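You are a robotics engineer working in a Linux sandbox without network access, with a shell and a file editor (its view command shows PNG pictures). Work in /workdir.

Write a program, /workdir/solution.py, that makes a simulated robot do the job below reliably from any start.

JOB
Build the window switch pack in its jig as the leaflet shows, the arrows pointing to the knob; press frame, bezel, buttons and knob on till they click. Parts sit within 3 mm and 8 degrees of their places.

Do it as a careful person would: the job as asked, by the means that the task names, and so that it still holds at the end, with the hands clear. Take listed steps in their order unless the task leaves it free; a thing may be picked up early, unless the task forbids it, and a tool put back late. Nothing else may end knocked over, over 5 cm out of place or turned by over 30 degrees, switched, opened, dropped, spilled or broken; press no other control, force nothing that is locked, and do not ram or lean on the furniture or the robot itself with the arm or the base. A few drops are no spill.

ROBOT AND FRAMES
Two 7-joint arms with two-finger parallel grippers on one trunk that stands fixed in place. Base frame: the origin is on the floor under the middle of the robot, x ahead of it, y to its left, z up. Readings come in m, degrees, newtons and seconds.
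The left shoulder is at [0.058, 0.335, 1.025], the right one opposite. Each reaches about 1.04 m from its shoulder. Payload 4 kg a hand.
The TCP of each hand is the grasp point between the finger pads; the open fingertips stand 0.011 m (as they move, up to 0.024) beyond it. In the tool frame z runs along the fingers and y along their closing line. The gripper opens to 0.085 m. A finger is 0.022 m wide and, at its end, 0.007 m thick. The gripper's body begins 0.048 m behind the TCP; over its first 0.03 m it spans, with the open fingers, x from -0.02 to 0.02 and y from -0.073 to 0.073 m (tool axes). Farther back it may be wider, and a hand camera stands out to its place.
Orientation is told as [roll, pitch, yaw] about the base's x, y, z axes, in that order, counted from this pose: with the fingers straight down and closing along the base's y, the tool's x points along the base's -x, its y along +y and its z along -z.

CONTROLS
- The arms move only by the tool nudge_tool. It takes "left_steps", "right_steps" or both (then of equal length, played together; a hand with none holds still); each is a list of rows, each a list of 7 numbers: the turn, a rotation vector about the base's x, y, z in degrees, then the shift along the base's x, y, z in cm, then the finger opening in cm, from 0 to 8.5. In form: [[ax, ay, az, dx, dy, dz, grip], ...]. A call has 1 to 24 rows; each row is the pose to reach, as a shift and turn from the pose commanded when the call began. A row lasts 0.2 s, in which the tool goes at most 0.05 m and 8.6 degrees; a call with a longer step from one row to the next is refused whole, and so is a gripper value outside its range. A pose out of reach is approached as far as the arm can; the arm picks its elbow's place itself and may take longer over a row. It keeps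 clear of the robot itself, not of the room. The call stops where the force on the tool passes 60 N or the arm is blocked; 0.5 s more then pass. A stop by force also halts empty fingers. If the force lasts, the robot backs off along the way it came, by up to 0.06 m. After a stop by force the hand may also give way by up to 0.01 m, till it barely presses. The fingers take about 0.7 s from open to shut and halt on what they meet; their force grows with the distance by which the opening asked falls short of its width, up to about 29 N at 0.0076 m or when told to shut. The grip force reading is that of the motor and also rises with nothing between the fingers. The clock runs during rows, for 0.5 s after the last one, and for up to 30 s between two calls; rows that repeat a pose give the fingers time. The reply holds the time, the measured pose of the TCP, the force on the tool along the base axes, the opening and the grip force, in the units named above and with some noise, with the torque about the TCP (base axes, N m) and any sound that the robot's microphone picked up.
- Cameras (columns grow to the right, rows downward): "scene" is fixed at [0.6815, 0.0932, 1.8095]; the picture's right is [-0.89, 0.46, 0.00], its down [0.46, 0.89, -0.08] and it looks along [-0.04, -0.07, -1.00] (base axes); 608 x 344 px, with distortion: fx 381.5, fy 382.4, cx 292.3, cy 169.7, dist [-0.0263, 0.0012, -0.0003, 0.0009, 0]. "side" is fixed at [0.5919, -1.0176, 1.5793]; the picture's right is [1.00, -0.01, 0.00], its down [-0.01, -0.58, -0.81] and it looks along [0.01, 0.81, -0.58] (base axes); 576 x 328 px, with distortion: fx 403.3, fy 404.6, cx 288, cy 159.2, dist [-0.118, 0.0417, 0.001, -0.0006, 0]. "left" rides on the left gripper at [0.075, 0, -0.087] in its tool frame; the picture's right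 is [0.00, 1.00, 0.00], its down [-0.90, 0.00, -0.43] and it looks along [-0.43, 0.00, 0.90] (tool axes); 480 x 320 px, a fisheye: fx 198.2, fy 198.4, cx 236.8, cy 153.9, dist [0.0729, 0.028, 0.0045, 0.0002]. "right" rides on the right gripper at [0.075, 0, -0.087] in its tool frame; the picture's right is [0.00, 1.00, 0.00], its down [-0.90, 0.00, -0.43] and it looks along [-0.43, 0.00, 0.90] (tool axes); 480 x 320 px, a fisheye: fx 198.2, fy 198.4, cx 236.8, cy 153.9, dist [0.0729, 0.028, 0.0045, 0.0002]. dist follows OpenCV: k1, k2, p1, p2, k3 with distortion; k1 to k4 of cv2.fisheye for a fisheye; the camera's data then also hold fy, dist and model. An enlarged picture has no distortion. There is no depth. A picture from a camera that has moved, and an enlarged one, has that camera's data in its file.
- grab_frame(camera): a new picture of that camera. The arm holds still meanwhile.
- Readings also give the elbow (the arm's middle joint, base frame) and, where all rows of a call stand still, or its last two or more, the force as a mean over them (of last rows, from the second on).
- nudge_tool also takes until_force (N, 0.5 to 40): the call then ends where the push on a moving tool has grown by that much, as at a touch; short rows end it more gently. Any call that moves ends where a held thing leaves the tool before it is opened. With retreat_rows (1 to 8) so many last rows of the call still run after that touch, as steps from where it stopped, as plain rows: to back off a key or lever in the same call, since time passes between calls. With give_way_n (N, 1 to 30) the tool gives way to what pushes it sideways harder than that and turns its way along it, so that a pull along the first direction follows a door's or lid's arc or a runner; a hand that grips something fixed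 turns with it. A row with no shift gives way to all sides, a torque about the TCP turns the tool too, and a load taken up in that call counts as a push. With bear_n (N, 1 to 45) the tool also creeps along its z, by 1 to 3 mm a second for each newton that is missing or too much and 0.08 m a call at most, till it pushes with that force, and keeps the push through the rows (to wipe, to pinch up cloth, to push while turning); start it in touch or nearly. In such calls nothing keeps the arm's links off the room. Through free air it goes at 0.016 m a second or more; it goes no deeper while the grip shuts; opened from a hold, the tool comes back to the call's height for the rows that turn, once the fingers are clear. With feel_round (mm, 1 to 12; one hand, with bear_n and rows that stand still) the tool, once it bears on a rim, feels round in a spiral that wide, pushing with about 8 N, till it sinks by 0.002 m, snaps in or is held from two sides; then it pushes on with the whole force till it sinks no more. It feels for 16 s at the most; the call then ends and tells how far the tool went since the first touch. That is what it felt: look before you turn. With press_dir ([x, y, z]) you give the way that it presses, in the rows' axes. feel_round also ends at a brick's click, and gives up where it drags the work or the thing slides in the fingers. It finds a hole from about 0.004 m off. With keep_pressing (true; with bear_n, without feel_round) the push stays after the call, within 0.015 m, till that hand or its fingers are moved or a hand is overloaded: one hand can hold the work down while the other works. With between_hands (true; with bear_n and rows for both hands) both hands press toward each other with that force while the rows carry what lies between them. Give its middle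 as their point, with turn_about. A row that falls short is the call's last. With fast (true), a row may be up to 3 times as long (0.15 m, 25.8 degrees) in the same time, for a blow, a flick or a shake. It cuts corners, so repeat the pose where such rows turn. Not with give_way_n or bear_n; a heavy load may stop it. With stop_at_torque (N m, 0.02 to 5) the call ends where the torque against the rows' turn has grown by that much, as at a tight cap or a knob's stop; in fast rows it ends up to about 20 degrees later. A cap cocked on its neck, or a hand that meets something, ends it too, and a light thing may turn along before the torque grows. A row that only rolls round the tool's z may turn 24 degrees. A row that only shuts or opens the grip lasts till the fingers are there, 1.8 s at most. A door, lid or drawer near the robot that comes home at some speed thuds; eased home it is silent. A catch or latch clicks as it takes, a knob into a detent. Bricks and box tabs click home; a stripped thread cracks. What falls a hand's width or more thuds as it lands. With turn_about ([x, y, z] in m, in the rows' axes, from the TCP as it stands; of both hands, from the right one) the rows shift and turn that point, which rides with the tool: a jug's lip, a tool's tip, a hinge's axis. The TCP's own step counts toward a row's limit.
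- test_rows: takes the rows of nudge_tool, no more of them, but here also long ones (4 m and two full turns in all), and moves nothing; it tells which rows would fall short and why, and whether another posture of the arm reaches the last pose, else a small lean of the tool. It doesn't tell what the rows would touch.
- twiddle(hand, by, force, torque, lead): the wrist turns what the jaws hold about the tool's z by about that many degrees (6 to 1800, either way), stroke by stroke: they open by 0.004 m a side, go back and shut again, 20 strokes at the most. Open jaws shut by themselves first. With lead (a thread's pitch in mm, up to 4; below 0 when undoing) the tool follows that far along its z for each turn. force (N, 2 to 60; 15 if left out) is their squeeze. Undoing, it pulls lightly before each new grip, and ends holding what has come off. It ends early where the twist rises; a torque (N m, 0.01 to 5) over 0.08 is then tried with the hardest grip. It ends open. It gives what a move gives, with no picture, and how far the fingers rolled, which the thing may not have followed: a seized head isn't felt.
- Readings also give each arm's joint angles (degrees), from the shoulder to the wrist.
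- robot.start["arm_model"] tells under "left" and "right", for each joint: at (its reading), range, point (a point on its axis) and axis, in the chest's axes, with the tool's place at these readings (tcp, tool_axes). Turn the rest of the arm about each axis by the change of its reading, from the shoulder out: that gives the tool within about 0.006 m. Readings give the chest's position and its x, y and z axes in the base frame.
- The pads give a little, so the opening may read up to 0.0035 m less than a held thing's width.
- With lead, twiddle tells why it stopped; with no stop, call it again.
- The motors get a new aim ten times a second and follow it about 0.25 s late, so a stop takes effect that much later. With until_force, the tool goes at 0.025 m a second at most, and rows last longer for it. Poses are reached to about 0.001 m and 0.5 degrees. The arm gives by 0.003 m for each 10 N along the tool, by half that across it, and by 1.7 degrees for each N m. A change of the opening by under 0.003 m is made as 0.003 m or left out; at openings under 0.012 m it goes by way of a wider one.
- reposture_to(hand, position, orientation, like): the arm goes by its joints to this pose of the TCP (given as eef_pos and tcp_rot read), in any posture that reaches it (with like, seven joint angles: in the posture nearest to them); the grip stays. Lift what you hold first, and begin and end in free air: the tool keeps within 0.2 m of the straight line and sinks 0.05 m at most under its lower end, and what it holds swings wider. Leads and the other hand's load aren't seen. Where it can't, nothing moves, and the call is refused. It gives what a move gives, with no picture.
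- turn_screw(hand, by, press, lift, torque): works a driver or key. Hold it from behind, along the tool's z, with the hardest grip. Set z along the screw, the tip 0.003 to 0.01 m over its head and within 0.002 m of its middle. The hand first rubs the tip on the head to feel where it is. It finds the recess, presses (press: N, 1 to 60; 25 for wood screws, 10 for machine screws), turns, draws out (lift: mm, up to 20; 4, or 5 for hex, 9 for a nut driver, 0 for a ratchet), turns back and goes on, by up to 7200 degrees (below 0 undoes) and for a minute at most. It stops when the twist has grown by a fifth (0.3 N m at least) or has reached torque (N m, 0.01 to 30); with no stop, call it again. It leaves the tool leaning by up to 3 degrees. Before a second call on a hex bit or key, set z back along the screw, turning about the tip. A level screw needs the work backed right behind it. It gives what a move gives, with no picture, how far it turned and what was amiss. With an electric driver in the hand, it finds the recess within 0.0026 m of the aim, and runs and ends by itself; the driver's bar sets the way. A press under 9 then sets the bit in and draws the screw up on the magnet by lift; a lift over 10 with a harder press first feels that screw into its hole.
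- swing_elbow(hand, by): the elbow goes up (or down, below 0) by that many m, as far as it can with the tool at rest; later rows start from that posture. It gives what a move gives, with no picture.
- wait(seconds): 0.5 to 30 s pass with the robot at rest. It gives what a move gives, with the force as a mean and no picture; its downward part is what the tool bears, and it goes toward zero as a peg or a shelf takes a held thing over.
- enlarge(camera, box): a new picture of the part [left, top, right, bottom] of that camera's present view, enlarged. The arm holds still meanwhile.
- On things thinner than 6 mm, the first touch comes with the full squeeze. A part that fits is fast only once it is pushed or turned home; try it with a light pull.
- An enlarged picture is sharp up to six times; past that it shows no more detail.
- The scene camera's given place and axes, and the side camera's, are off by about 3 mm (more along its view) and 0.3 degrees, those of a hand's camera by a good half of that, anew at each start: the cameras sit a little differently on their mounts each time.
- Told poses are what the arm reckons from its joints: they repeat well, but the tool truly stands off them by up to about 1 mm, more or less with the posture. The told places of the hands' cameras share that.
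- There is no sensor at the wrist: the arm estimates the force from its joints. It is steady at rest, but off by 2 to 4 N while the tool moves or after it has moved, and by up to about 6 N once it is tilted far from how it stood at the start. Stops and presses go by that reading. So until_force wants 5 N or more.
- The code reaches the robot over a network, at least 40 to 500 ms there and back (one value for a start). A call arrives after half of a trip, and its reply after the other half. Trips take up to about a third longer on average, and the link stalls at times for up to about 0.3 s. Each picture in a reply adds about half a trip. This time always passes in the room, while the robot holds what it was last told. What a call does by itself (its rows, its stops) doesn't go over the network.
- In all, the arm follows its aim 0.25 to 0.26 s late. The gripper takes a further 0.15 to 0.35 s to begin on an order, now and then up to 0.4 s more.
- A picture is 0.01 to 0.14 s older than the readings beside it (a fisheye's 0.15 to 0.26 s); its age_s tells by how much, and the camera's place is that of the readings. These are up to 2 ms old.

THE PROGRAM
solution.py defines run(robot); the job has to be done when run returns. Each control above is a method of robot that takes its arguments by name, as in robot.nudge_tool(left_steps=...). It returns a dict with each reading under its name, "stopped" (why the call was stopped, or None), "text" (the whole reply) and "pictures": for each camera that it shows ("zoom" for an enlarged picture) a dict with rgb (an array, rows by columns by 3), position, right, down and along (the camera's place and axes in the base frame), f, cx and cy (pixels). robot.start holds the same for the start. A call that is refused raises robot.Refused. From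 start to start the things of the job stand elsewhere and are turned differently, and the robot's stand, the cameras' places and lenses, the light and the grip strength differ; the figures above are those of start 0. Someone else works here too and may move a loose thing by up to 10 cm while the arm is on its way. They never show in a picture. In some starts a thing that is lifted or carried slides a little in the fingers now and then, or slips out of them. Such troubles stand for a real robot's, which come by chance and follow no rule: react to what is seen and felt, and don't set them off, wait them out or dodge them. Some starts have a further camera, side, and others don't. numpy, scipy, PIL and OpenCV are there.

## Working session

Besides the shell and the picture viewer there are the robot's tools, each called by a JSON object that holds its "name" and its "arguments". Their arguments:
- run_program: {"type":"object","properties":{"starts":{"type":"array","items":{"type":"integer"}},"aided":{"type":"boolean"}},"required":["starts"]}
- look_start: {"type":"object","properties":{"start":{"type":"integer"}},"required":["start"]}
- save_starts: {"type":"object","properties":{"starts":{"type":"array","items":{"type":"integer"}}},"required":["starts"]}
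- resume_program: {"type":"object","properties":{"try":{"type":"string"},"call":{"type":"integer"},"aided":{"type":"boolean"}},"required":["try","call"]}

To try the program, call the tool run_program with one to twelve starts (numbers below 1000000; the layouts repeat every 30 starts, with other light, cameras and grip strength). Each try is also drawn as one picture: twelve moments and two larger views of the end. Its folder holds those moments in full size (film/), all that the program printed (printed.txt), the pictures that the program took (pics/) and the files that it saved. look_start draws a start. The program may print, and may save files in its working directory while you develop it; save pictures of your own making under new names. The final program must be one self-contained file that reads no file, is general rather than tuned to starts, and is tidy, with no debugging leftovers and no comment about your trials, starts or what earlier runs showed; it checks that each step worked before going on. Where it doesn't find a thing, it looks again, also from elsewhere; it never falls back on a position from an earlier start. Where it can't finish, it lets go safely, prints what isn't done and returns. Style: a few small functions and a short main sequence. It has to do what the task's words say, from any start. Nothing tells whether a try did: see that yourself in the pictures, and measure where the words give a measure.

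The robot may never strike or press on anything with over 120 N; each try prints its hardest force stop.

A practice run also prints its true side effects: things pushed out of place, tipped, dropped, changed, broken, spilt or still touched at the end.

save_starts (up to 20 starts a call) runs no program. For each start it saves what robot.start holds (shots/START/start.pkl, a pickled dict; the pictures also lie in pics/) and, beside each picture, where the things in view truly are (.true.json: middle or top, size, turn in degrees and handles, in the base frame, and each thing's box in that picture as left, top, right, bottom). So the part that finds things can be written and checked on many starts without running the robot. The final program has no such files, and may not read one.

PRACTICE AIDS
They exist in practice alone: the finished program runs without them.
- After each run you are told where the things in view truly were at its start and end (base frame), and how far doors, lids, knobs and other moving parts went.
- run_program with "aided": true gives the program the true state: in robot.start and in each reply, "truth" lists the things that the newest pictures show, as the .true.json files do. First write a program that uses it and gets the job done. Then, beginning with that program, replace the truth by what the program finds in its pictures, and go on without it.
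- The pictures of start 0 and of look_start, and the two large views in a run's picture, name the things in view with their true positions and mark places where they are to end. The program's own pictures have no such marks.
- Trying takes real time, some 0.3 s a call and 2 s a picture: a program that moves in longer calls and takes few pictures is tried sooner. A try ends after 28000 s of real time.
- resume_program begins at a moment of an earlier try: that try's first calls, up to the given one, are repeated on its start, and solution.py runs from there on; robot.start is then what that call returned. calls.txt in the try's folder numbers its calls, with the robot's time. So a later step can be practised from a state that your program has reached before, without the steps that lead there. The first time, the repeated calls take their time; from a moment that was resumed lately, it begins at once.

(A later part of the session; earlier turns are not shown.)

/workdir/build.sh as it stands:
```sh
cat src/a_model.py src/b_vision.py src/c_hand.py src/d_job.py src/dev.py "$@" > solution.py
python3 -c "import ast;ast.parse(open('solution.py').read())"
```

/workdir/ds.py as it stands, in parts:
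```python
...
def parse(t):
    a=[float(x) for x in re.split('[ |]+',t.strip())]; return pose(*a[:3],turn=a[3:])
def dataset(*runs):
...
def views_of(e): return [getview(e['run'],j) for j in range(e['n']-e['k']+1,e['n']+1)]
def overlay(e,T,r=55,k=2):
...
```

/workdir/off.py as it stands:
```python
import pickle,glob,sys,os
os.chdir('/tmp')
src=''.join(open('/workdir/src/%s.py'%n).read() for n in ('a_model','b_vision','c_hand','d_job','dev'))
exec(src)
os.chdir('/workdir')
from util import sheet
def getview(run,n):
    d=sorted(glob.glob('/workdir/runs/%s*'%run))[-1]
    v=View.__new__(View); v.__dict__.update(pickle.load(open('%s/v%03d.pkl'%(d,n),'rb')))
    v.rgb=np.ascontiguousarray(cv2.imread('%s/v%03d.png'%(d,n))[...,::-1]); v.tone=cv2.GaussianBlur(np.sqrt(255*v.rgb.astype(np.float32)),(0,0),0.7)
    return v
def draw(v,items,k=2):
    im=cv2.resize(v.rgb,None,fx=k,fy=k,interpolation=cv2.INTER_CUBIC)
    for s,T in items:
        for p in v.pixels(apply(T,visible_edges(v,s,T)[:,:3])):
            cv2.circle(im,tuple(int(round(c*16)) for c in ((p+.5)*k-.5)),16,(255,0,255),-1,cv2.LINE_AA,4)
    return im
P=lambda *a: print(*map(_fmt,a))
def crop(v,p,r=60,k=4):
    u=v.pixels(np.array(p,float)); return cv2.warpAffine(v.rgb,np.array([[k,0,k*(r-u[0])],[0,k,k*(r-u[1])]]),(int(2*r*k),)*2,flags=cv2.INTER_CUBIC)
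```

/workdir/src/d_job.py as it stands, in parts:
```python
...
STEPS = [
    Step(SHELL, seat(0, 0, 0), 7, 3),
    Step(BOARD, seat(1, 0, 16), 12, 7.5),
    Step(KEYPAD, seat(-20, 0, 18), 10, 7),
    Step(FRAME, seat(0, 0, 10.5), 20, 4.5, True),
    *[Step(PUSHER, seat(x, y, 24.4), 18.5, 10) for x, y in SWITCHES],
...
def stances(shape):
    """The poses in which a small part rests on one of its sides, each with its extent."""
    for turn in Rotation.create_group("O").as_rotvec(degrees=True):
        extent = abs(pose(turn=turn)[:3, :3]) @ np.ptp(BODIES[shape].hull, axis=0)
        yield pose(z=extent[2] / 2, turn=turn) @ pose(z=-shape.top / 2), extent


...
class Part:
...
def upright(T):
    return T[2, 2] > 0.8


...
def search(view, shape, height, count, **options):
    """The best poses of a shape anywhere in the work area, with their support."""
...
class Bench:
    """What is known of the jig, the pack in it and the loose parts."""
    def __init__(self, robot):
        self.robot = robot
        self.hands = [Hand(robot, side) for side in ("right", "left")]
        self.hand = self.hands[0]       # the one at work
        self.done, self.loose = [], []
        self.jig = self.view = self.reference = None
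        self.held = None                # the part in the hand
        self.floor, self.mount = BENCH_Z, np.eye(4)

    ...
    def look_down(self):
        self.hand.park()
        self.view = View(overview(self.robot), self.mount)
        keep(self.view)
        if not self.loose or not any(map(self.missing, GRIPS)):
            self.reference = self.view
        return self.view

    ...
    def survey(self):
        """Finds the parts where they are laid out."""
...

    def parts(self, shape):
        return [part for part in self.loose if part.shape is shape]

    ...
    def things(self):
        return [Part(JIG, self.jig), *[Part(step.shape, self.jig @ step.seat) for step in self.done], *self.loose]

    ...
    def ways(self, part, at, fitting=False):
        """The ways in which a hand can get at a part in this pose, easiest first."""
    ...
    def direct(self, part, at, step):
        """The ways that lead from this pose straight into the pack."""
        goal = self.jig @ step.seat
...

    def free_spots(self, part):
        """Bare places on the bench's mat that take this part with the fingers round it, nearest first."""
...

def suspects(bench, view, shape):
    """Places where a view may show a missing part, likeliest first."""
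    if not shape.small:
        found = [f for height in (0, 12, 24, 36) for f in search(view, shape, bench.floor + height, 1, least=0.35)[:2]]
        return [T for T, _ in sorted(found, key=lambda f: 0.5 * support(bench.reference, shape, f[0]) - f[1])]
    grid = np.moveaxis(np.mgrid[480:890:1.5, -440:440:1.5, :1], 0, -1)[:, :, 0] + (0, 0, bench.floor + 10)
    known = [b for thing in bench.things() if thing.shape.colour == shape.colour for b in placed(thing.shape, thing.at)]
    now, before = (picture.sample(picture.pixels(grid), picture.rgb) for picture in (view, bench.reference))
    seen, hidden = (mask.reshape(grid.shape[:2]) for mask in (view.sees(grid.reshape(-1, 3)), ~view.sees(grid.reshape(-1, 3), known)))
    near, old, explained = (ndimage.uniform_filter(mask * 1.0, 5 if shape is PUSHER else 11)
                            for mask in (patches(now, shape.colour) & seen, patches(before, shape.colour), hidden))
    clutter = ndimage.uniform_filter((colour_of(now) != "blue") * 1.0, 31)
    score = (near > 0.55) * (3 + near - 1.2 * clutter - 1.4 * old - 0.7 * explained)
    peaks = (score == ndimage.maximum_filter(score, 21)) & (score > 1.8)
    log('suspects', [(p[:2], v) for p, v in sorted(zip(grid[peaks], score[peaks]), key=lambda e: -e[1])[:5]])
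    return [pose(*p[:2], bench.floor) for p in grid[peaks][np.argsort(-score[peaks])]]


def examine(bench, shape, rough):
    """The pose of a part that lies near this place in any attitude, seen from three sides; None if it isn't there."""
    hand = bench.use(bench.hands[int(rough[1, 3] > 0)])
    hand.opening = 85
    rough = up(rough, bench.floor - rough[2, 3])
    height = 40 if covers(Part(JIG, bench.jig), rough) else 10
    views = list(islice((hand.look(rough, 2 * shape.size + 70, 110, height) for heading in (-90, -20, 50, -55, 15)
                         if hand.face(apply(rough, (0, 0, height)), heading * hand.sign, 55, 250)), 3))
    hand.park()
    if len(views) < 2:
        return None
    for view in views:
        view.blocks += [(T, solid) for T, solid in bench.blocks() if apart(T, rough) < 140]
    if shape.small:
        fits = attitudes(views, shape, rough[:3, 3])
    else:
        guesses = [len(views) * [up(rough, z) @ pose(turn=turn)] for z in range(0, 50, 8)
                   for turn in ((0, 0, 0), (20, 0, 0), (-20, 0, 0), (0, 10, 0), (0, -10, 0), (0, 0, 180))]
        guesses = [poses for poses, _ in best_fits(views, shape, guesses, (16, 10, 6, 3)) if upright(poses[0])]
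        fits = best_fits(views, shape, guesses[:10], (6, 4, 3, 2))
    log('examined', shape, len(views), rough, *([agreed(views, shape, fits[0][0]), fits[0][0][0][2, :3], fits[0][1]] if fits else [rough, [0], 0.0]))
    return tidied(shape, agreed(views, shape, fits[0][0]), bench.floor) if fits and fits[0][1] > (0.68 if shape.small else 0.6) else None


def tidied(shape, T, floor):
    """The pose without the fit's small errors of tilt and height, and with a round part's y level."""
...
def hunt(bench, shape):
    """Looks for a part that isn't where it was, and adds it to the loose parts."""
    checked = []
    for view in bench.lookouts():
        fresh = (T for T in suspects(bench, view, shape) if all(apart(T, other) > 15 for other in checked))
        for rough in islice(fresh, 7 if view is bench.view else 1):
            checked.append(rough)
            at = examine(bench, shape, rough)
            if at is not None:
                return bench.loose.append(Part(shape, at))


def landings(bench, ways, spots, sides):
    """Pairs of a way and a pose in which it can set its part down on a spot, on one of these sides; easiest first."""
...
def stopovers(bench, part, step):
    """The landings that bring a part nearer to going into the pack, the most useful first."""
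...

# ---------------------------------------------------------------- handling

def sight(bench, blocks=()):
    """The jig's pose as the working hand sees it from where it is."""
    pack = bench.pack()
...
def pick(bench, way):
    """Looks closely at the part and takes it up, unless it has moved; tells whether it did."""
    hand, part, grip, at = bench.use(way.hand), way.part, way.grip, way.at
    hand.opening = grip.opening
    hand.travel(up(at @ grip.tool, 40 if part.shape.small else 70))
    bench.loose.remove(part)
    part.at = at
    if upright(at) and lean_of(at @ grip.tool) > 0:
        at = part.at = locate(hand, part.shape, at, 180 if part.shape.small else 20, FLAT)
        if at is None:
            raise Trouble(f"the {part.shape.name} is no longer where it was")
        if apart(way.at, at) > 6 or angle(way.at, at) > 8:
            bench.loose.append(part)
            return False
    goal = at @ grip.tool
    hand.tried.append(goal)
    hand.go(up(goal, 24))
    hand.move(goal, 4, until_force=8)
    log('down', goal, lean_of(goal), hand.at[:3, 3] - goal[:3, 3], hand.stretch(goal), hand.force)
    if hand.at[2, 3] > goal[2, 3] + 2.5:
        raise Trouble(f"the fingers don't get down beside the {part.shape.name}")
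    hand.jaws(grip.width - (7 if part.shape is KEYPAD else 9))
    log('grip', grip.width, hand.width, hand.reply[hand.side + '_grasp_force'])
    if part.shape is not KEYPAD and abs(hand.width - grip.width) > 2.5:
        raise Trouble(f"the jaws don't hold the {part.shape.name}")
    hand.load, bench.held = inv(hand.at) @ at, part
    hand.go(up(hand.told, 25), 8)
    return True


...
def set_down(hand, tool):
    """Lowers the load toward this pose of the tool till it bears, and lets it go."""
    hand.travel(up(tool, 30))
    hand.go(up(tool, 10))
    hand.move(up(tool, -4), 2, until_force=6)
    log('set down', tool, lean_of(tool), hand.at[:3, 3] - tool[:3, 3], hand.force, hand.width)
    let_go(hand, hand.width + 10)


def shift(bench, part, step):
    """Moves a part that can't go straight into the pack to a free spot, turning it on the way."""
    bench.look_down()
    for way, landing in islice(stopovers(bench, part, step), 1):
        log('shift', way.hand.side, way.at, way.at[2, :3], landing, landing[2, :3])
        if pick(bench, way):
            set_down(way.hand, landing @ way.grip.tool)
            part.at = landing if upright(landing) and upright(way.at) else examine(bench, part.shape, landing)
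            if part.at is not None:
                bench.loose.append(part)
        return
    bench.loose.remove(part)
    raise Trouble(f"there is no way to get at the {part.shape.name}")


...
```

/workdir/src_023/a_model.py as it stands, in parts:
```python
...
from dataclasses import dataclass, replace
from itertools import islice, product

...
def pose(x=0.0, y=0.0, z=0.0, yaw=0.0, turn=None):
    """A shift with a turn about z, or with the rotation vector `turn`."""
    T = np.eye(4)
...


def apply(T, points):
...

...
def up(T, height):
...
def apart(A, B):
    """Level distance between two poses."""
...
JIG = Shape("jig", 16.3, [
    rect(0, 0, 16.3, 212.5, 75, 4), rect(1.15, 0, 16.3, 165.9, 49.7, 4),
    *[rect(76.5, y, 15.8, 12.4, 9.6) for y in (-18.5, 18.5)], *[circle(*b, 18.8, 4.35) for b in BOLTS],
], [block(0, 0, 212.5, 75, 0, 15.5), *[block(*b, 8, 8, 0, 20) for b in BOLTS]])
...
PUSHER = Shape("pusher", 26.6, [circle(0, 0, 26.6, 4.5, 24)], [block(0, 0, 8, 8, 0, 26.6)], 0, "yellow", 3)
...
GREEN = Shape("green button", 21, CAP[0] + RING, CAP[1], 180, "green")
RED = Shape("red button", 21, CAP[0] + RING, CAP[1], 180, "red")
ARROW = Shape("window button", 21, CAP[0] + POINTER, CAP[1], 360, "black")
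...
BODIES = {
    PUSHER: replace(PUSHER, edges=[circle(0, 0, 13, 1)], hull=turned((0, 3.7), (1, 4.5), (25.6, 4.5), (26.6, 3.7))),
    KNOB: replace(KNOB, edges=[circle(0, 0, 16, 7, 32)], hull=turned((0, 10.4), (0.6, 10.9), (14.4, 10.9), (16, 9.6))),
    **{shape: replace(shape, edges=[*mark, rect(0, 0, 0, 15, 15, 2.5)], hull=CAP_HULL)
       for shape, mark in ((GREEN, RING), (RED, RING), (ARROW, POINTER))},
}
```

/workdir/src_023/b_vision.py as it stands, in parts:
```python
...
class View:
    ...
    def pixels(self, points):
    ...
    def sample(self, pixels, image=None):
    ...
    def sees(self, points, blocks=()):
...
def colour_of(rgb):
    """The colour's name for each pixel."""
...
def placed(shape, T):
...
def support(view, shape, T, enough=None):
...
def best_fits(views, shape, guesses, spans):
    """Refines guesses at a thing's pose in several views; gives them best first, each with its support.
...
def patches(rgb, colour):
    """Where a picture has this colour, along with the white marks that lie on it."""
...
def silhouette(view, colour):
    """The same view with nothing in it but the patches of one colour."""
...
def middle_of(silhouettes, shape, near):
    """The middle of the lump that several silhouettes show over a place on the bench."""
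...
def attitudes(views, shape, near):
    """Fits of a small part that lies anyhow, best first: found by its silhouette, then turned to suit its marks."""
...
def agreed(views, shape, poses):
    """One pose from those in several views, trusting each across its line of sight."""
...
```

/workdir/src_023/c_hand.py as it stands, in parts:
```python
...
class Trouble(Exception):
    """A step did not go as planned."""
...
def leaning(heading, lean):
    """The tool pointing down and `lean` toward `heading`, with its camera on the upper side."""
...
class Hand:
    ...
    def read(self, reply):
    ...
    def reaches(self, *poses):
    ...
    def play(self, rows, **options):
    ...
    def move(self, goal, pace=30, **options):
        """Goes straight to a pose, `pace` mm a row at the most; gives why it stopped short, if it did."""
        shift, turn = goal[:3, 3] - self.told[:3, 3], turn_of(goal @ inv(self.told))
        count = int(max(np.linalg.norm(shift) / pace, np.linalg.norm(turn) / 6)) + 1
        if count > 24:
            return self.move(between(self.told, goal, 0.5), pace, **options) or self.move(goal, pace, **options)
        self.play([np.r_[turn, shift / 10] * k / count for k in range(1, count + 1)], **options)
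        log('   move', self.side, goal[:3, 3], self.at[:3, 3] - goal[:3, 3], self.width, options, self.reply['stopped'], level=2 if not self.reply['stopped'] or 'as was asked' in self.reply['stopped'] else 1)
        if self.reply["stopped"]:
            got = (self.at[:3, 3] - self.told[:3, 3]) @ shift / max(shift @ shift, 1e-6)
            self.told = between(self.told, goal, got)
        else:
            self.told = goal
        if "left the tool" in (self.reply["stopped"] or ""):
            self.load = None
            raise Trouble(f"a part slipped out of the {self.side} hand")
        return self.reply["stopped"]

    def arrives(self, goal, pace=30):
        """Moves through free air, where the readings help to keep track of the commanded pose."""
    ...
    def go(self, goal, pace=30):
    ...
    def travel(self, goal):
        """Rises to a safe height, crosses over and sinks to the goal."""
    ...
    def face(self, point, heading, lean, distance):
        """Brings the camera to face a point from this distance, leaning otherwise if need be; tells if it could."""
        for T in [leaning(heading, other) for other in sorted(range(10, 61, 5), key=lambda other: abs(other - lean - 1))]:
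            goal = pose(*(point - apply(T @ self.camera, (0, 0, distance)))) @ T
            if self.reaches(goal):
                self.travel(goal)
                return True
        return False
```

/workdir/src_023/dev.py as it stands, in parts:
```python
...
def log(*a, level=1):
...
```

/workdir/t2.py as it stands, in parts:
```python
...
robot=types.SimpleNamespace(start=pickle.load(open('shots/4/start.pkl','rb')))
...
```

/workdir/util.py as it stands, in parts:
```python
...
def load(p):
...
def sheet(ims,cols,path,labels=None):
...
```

```bash
cd /workdir && grep mount runs/024_start143/log.txt | cut -c1-150; cat > t8.py <<'E'
exec(open('/workdir/off.py').read()); exec(open('/workdir/ds.py').read())
import time
D=[e for e in dataset('024') if e['shape'].small]
jig=pose(715,40,719.3,-90)
B=placed(JIG,jig)+[b for s in STEPS[:11] for b in placed(s.shape,jig@s.seat)]
ims=[]
for n in (89,107):
    e=[e for e in D if e['run'].endswith('143') and e['n']==n][0]
    vs=views_of(e)
    for v in vs: v.blocks=v.blocks+B
    plain=[silhouette(v,'green') for v in vs]
    P(middle_of(plain,GREEN,e['rough'][:3,3]))
    t=time.time(); f=attitudes(vs,GREEN,e['rough'][:3,3]); P(time.time()-t,[(p[0],s) for p,s in f[:3]])
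    g=best_fits(vs,BODIES[GREEN],[3*[pose(702,27,765.5,-90)]],(8,5,3,2)); P(g[0][0],g[0][1])
    ims+=overlay(e,f[0][0],80)+overlay(e,g[0][0],80)
sheet(ims,6,'my/d.png')
E
python3 t8.py | cut -c1-260
```

```text
#6 mount 5 [0.06 -0.27 -3.02 0.02 0.12 -0.15] <714.8 40.0 718.6|-0.0 0.0 -89.8>
#11 mount 5 [-1.38 1.47 1.82 0.02 -0.04 0.33] <714.5 40.4 720.0|-0.0 -0.0 -90.1>
[701.84 28.84 783.72]
9.95 [[<702.3 25.9 760.7|1.7 2.5 -90.2> 0.73] [<702.2 26.0 760.7|2.6 -1.6 89.7> 0.72] [<702.5 36.1 772.1|72.0 -71.7 66.7> 0.65]]Traceback (most recent call last):
  File "/workdir/t8.py", line 14, in <module>
    g=best_fits(vs,BODIES[GREEN],[3*[pose(702,27,765.5,-90)]],(8,5,3,2)); P(g[0][0],g[0][1])
                                                                            ~^^^
IndexError: list index out of range
```

View /workdir/my/d.png

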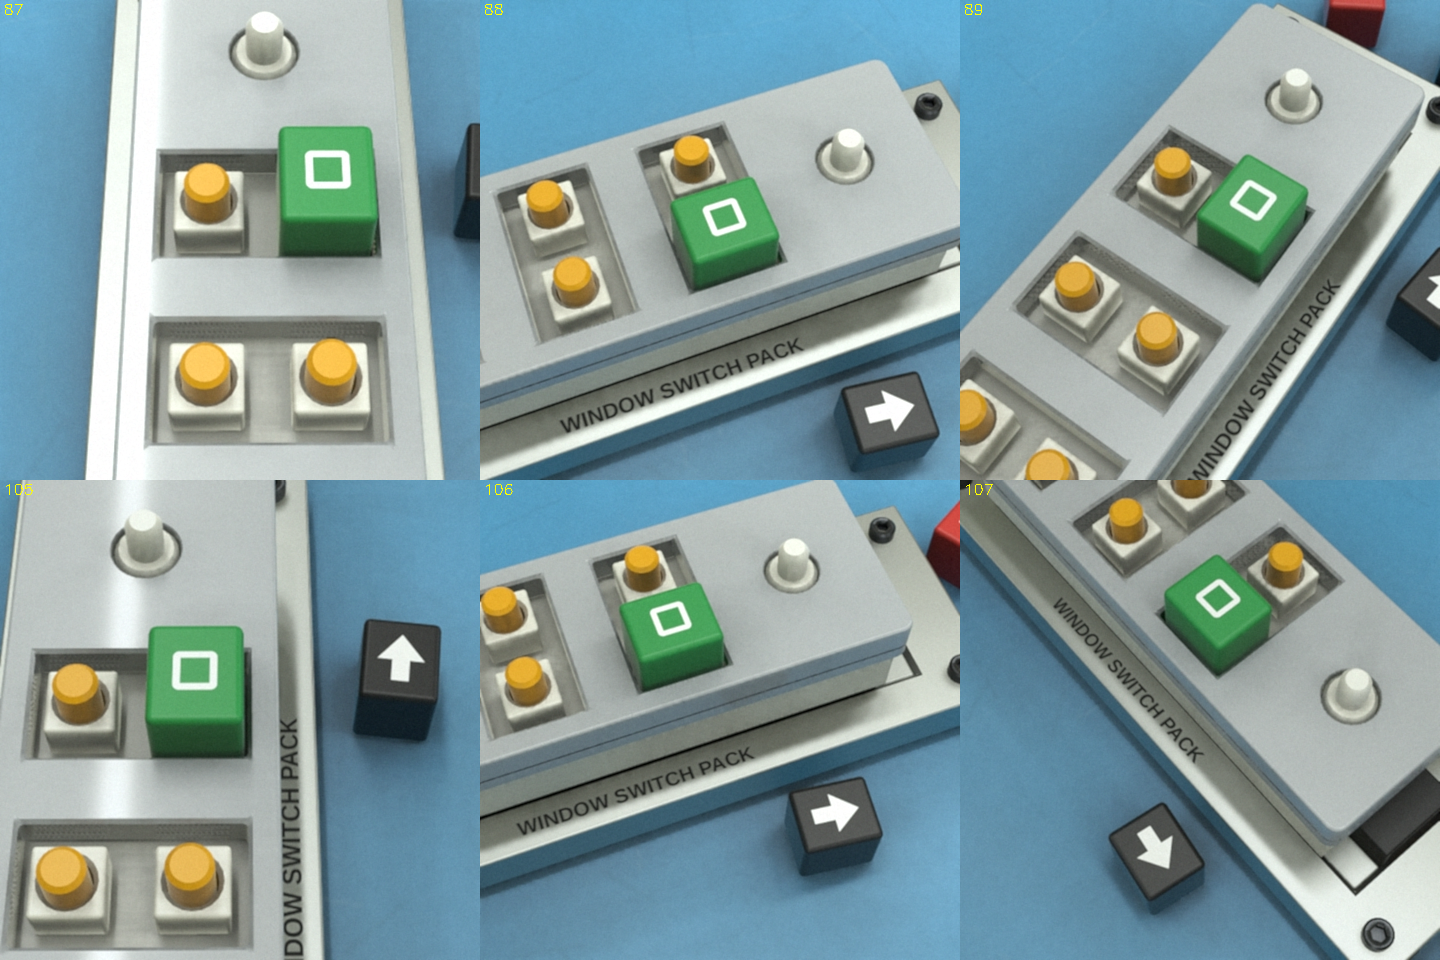

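```bash
cd /workdir && python3 - <<'E'
import re
def sub(f,a,b):
    s=open(f).read(); assert s.count(a)==1,(f,a,s.count(a)); open(f,'w').write(s.replace(a,b))
H='src/c_hand.py'; J='src/d_job.py'
sub(H,"""        for T in [leaning(heading, other) for other in sorted(range(10, 61, 5), key=lambda other: abs(other - lean - 1))]:
            goal = pose(*(point - apply(T @ self.camera, (0, 0, distance)))) @ T
            if self.reaches(goal):
                self.travel(goal)
                return True
""","""        for other in sorted(range(10, 61, 5), key=lambda other: abs(other - lean - 1)):
            T = leaning(heading, other)
            goal = pose(*(point - apply(T @ self.camera, (0, 0, distance)))) @ T
            if self.reaches(goal):
                with suppress(self.robot.Refused):
                    self.travel(goal)
                    return True
""")
sub(H,"""        self.play([np.r_[turn, shift / 10] * k""","""        width = self.width
        self.play([np.r_[turn, shift / 10] * k""")
sub(H,"""            raise Trouble(f"a part slipped out of the {self.side} hand")
""","""            raise Trouble(f"a part slipped out of the {self.side} hand")
        if self.load is not None and abs(self.width - width) > 2.5:
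            raise Trouble(f"a part slid in the {self.side} hand")
""")
sub(J,"""    hand.travel(up(tool, 30))
    hand.go(up(tool, 10))
""","""    hand.travel(up(tool, 25))
""")
sub(J,"""def shift(bench, part, step):
    \"\"\"Moves a part that can't go straight into the pack to a free spot, turning it on the way.\"\"\"
    bench.look_down()
    for way, landing in islice(stopovers(bench, part, step), 1):
        log('shift', way.hand.side, way.at, way.at[2, :3], landing, landing[2, :3])
        if pick(bench, way):
            set_down(way.hand, landing @ way.grip.tool)
            part.at = landing if upright(landing) and upright(way.at) else examine(bench, part.shape, landing)
            if part.at is not None:
                bench.loose.append(part)
        return
    bench.loose.remove(part)
""","""def shift(bench, part, step):
    \"\"\"Moves a part that can't go straight into the pack to a free spot, or else a neighbour that is in the way.\"\"\"
    bench.look_down()
    for way, landing in islice(chain(stopovers(bench, part, step), clearings(bench, part)), 1):
        log('shift', way.part.shape, way.hand.side, way.at, way.at[2, :3], landing, landing[2, :3])
        if pick(bench, way):
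            set_down(way.hand, landing @ way.grip.tool)
            at = landing if upright(landing) and upright(way.at) else examine(bench, way.part.shape, landing)
            if at is not None:
                bench.loose.append(Part(way.part.shape, at))
        return
    bench.forget(part)
""")
sub(J,"""

# ---------------------------------------------------------------- handling
""","""

def clearings(bench, part):
    \"\"\"The landings that take one of the nearest small parts out of this part's way.\"\"\"
    others = [other for other in bench.loose if other is not part and other.shape.small and upright(other.at)]
    for other in sorted(others, key=lambda other: apart(other.at, part.at)):
        if apart(other.at, part.at) < part.shape.size + 40:
            spots = islice((T for T in bench.free_spots(other) if apart(T, part.at) > part.shape.size + 70), 10)
            yield from landings(bench, bench.ways(other, other.at), spots, [pose(), pose(yaw=180)])


# ---------------------------------------------------------------- handling
""")
sub('src/a_model.py','from itertools import islice, product','from itertools import chain, islice, product')
sub(J,"""    bench.loose.remove(part)
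    part.at = at
""","""    bench.forget(part)
    part.at = at
""")
sub(J,"""    def parts(self, shape):
""","""    def forget(self, part):
        self.loose.remove(part)
        self.last_seen[part.shape] = part.at

    def parts(self, shape):
""")
sub(J,"""        self.done, self.loose = [], []
""","""        self.done, self.loose = [], []
        self.last_seen = {}             # for each shape, where a part of it was last known to lie
""")
s=open(J).read()
a=s.index('def suspects('); b=s.index('def examine(')
s=s[:a]+'''def outlines(bench, view, shape):
    """Places where a view may show a missing large part, likeliest first."""
    found = [f for height in (0, 12, 24, 36) for f in search(view, shape, bench.floor + height, 1, least=0.35)[:2]]
    return [T for T, _ in sorted(found, key=lambda f: 0.5 * support(bench.reference, shape, f[0]) - f[1])]


def blots(bench, view, shape):
    """Places where a view shows a missing small part's colour; those that are new, lone and near come first."""
    grid = np.moveaxis(np.mgrid[480:890:1.5, -440:440:1.5, :1], 0, -1)[:, :, 0] + (0, 0, bench.floor + 10)
    known = [b for thing in bench.things() if thing.shape.colour == shape.colour for b in placed(thing.shape, thing.at)]
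    now, before = (picture.sample(picture.pixels(grid), picture.rgb) for picture in (view, bench.reference))
    seen, free = (view.sees(grid.reshape(-1, 3), blocks).reshape(grid.shape[:2]) for blocks in ((), known))
    masks = patches(now, shape.colour) & seen, patches(before, shape.colour), ~free
    blot, old, explained = (ndimage.uniform_filter(mask * 1.0, 5 if shape is PUSHER else 11) for mask in masks)
    clutter = ndimage.uniform_filter((colour_of(now) != "blue") * 1.0, 31)
    score = (blot > 0.55) * (3 + blot - 1.2 * clutter - 1.4 * old - 0.7 * explained)
    peaks = (score == ndimage.maximum_filter(score, 21)) & (score > 1.8)
    score -= np.linalg.norm(grid - bench.last_seen.get(shape, bench.jig)[:3, 3], axis=2).clip(100, 400) / 400
    log('suspects', [(p[:2], v) for p, v in sorted(zip(grid[peaks], score[peaks]), key=lambda e: -e[1])[:5]])
    return [pose(*p[:2], bench.floor) for p in grid[peaks][np.argsort(-score[peaks])]]


'''+s[b:]
s=s.replace("""        fresh = (T for T in suspects(bench, view, shape) if all(apart(T, other) > 15 for other in checked))
""","""        suspects = (blots if shape.small else outlines)(bench, view, shape)
        fresh = (T for T in suspects if all(apart(T, other) > 15 for other in checked))
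""")
s=s.replace("""    return tidied(shape, agreed(views, shape, fits[0][0]), bench.floor) if fits and fits[0][1] > (0.68 if shape.small else 0.6) else None
""","""    if not fits or fits[0][1] <= (0.68 if shape.small else 0.6):
        return None
    return tidied(shape, agreed(views, shape, fits[0][0]), bench.floor)
""")
open(J,'w').write(s)
E
sh build.sh
sed -n 1,30p t2.py | cut -c1-200; python3 v.py 024_start142 96 97 98 99
```

```text
exec(open('/workdir/off.py').read())
import time,types
robot=types.SimpleNamespace(start=pickle.load(open('shots/4/start.pkl','rb')))
b=Bench(robot)
v=getview('017_start4',11)
b.look_down=lambda: setattr(b,'view',v) or v
b.jig=search(v,JIG,720,1,freedom=(3,3,3,.02,.02,5))[0][0]; b.floor=b.jig[2,3]
b.survey()
b.done=STEPS[:11]; b.loose=[p for p in b.loose if p.shape in (RACK,GREEN,RED,ARROW,KNOB)]
P(b.jig,[(p.shape,p.at) for p in b.loose])
rng=np.random.default_rng(int(sys.argv[1]))
for trial in range(14):
    shape=[PUSHER,ARROW,KNOB,GREEN][trial%4]
    step=[s for s in STEPS if s.shape is shape][0]
    S=list(stances(shape)); st=S[rng.integers(24)][0]
    while True:
        at=pose(rng.uniform(540,800),rng.uniform(-300,300),b.floor,rng.uniform(-180,180))
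        if room(at@tips_at(0,0,2,0,0,0),0,b.blocks(),0)>10: break
    part=Part(shape,tidied(shape,at@st,b.floor)); b.loose.append(part)
    P('--',shape,part.at[:3,3],part.at[:3,2])
    for k in range(5):
        t=time.time()
        if b.direct(part,part.at,step): P('   direct',time.time()-t); break
        r=next(stopovers(b,part,step),None)
        if r is None: P('   NONE',time.time()-t); break
        way,T=r; a,c=way.at@way.grip.tool,T@way.grip.tool
        P('   ',way.hand.side,way.grip.width,'pick',yaw_of(a),lean_of(a),'put',yaw_of(c),lean_of(c),T[:3,3],T[:3,2],time.time()-t)
        part.at=tidied(shape,T,b.floor)
    b.loose.remove(part)
```

View /workdir/my/d.png

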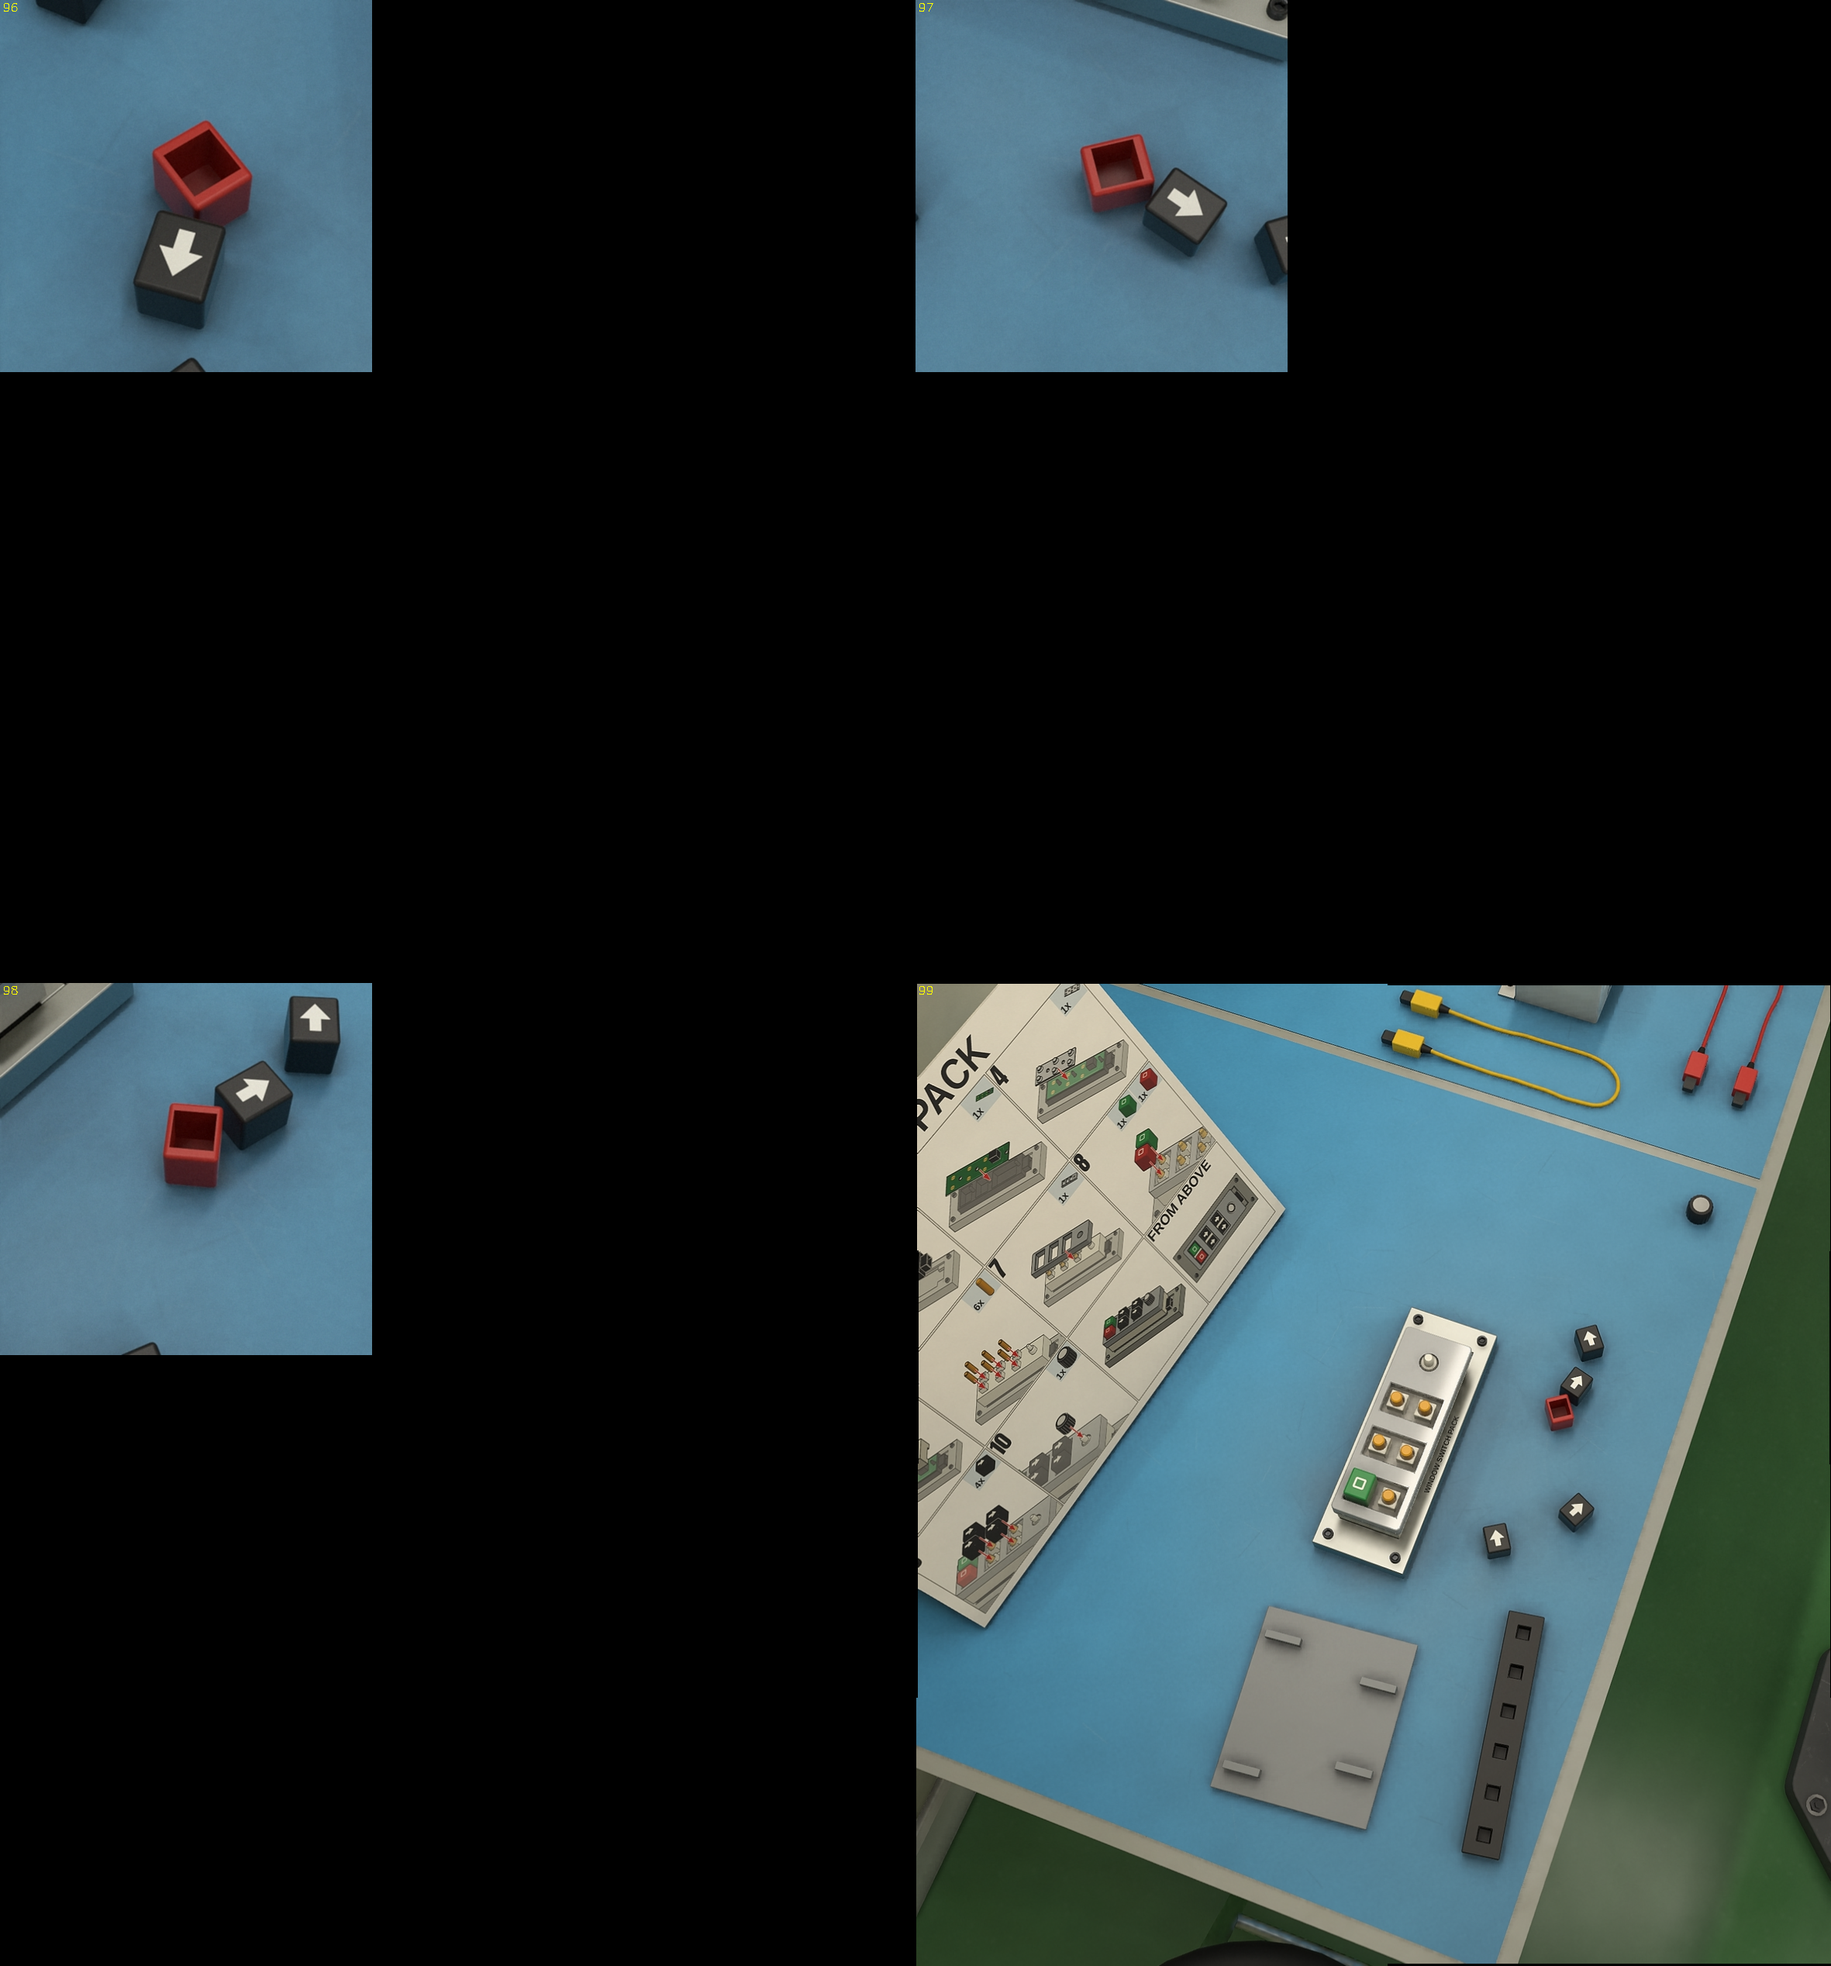

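```bash
cd /workdir && cat > t9.py <<'E'
exec(open('/workdir/off.py').read())
import time,types
robot=types.SimpleNamespace(start=pickle.load(open('shots/22/start.pkl','rb')))
b=Bench(robot)
v=getview('024_start142',99)
b.look_down=lambda: setattr(b,'view',v) or v
b.jig=search(v,JIG,720,1,freedom=(3,3,3,.02,.02,5))[0][0]; b.floor=b.jig[2,3]
b.done=STEPS[:12]
b.survey()
P(b.jig,[(p.shape,p.at) for p in b.loose])
import re
l=[l for l in open('runs/024_start142/log.txt') if l.startswith('#98 examined')][0]; print(l)
exec(open('/workdir/ds.py').read())
T=parse(re.findall('<(.*?)>',l)[1])
part=Part(RED,tidied(RED,T,b.floor)); b.loose=[p for p in b.loose if p.shape is not RED]+[part]
t=time.time(); P(len(b.ways(part,part.at)), next(stopovers(b,part,STEPS[12]),None) is not None, time.time()-t)
way,T=next(clearings(b,part)); P(way.part.shape,way.at,way.grip.width,T,time.time()-t)
# random hemmed-in cases
rng=np.random.default_rng(1); arrows=b.parts(ARROW); b.loose.remove(part); ok=0
for trial in range(12):
    S=list(stances(RED)); st=S[rng.integers(24)][0]; a=rng.uniform(0,6.3); o=arrows[rng.integers(4)]
    part=Part(RED,tidied(RED,pose(*o.at[:3,3]+25*np.array([np.cos(a),np.sin(a),0]),rng.uniform(-180,180))@st,b.floor)); b.loose.append(part)
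    t=time.time(); r=b.direct(part,part.at,STEPS[12]); s=next(stopovers(b,part,STEPS[12]),None); c=next(clearings(b,part),None)
    P(part.at[:3,3],part.at[2,:3],bool(r),s is not None,c and c[0].part is o,time.time()-t); b.loose.remove(part)
E
python3 t9.py | cut -c1-330
```

```text
<715.1 40.5 720.4|0.0 -0.0 -89.7> [[rack <563.3 229.8 720.4|0.0 0.0 -81.0>] [knob <557.1 -241.6 720.4|-0.0 -0.0 -0.0>] [window button <618.6 95.4 720.4|-0.0 -0.0 -59.4>] [window button <568.1 52.0 720.4|-0.0 -0.0 -117.8>] [window button <603.0 -49.0 720.4|-0.0 -0.0 -105.7>] [window button <605.7 -88.9 720.4|-0.0 -0.0 -53.6>]]
#98 examined red button 3 <606.0 -20.0 719.6|0.0 0.0 0.0> <608.9 -22.1 739.7|158.5 -84.2 0.6> [0.01 0.01 -1.00] 0.95

8 True 1.20
window button <603.0 -49.0 720.4|-0.0 -0.0 -105.7> 19 <560.0 -120.0 720.4|0.0 0.0 -89.7> 1.52
[618.63 -49.76 731.35] [1.00 -0.00 0.00] False True False 2.32
[600.93 -56.54 729.85] [0.00 -1.00 -0.00] False False True 1.34
[581.30 -65.58 731.35] [-1.00 0.00 0.00] False False True 1.36
[619.50 70.43 720.35] [0.00 0.00 1.00] True True True 1.24
[584.27 31.28 729.85] [0.00 -1.00 -0.00] False True True 1.22
[584.66 70.72 720.35] [0.00 0.00 1.00] True True True 1.13
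[616.57 130.83 731.35] [-1.00 -0.00 -0.00] False True True 1.09
[543.14 54.15 741.35] [0.00 0.00 -1.00] False True True 1.22
[604.70 -123.81 729.85] [0.00 -1.00 -0.00] False True True 1.11
[581.31 73.23 741.35] [0.00 -0.00 -1.00] False True True 1.28
[629.10 -24.94 729.85] [-0.00 -1.00 0.00] False True True 1.08
[577.75 -100.21 729.85] [-0.00 -1.00 0.00] False True True 1.05
```

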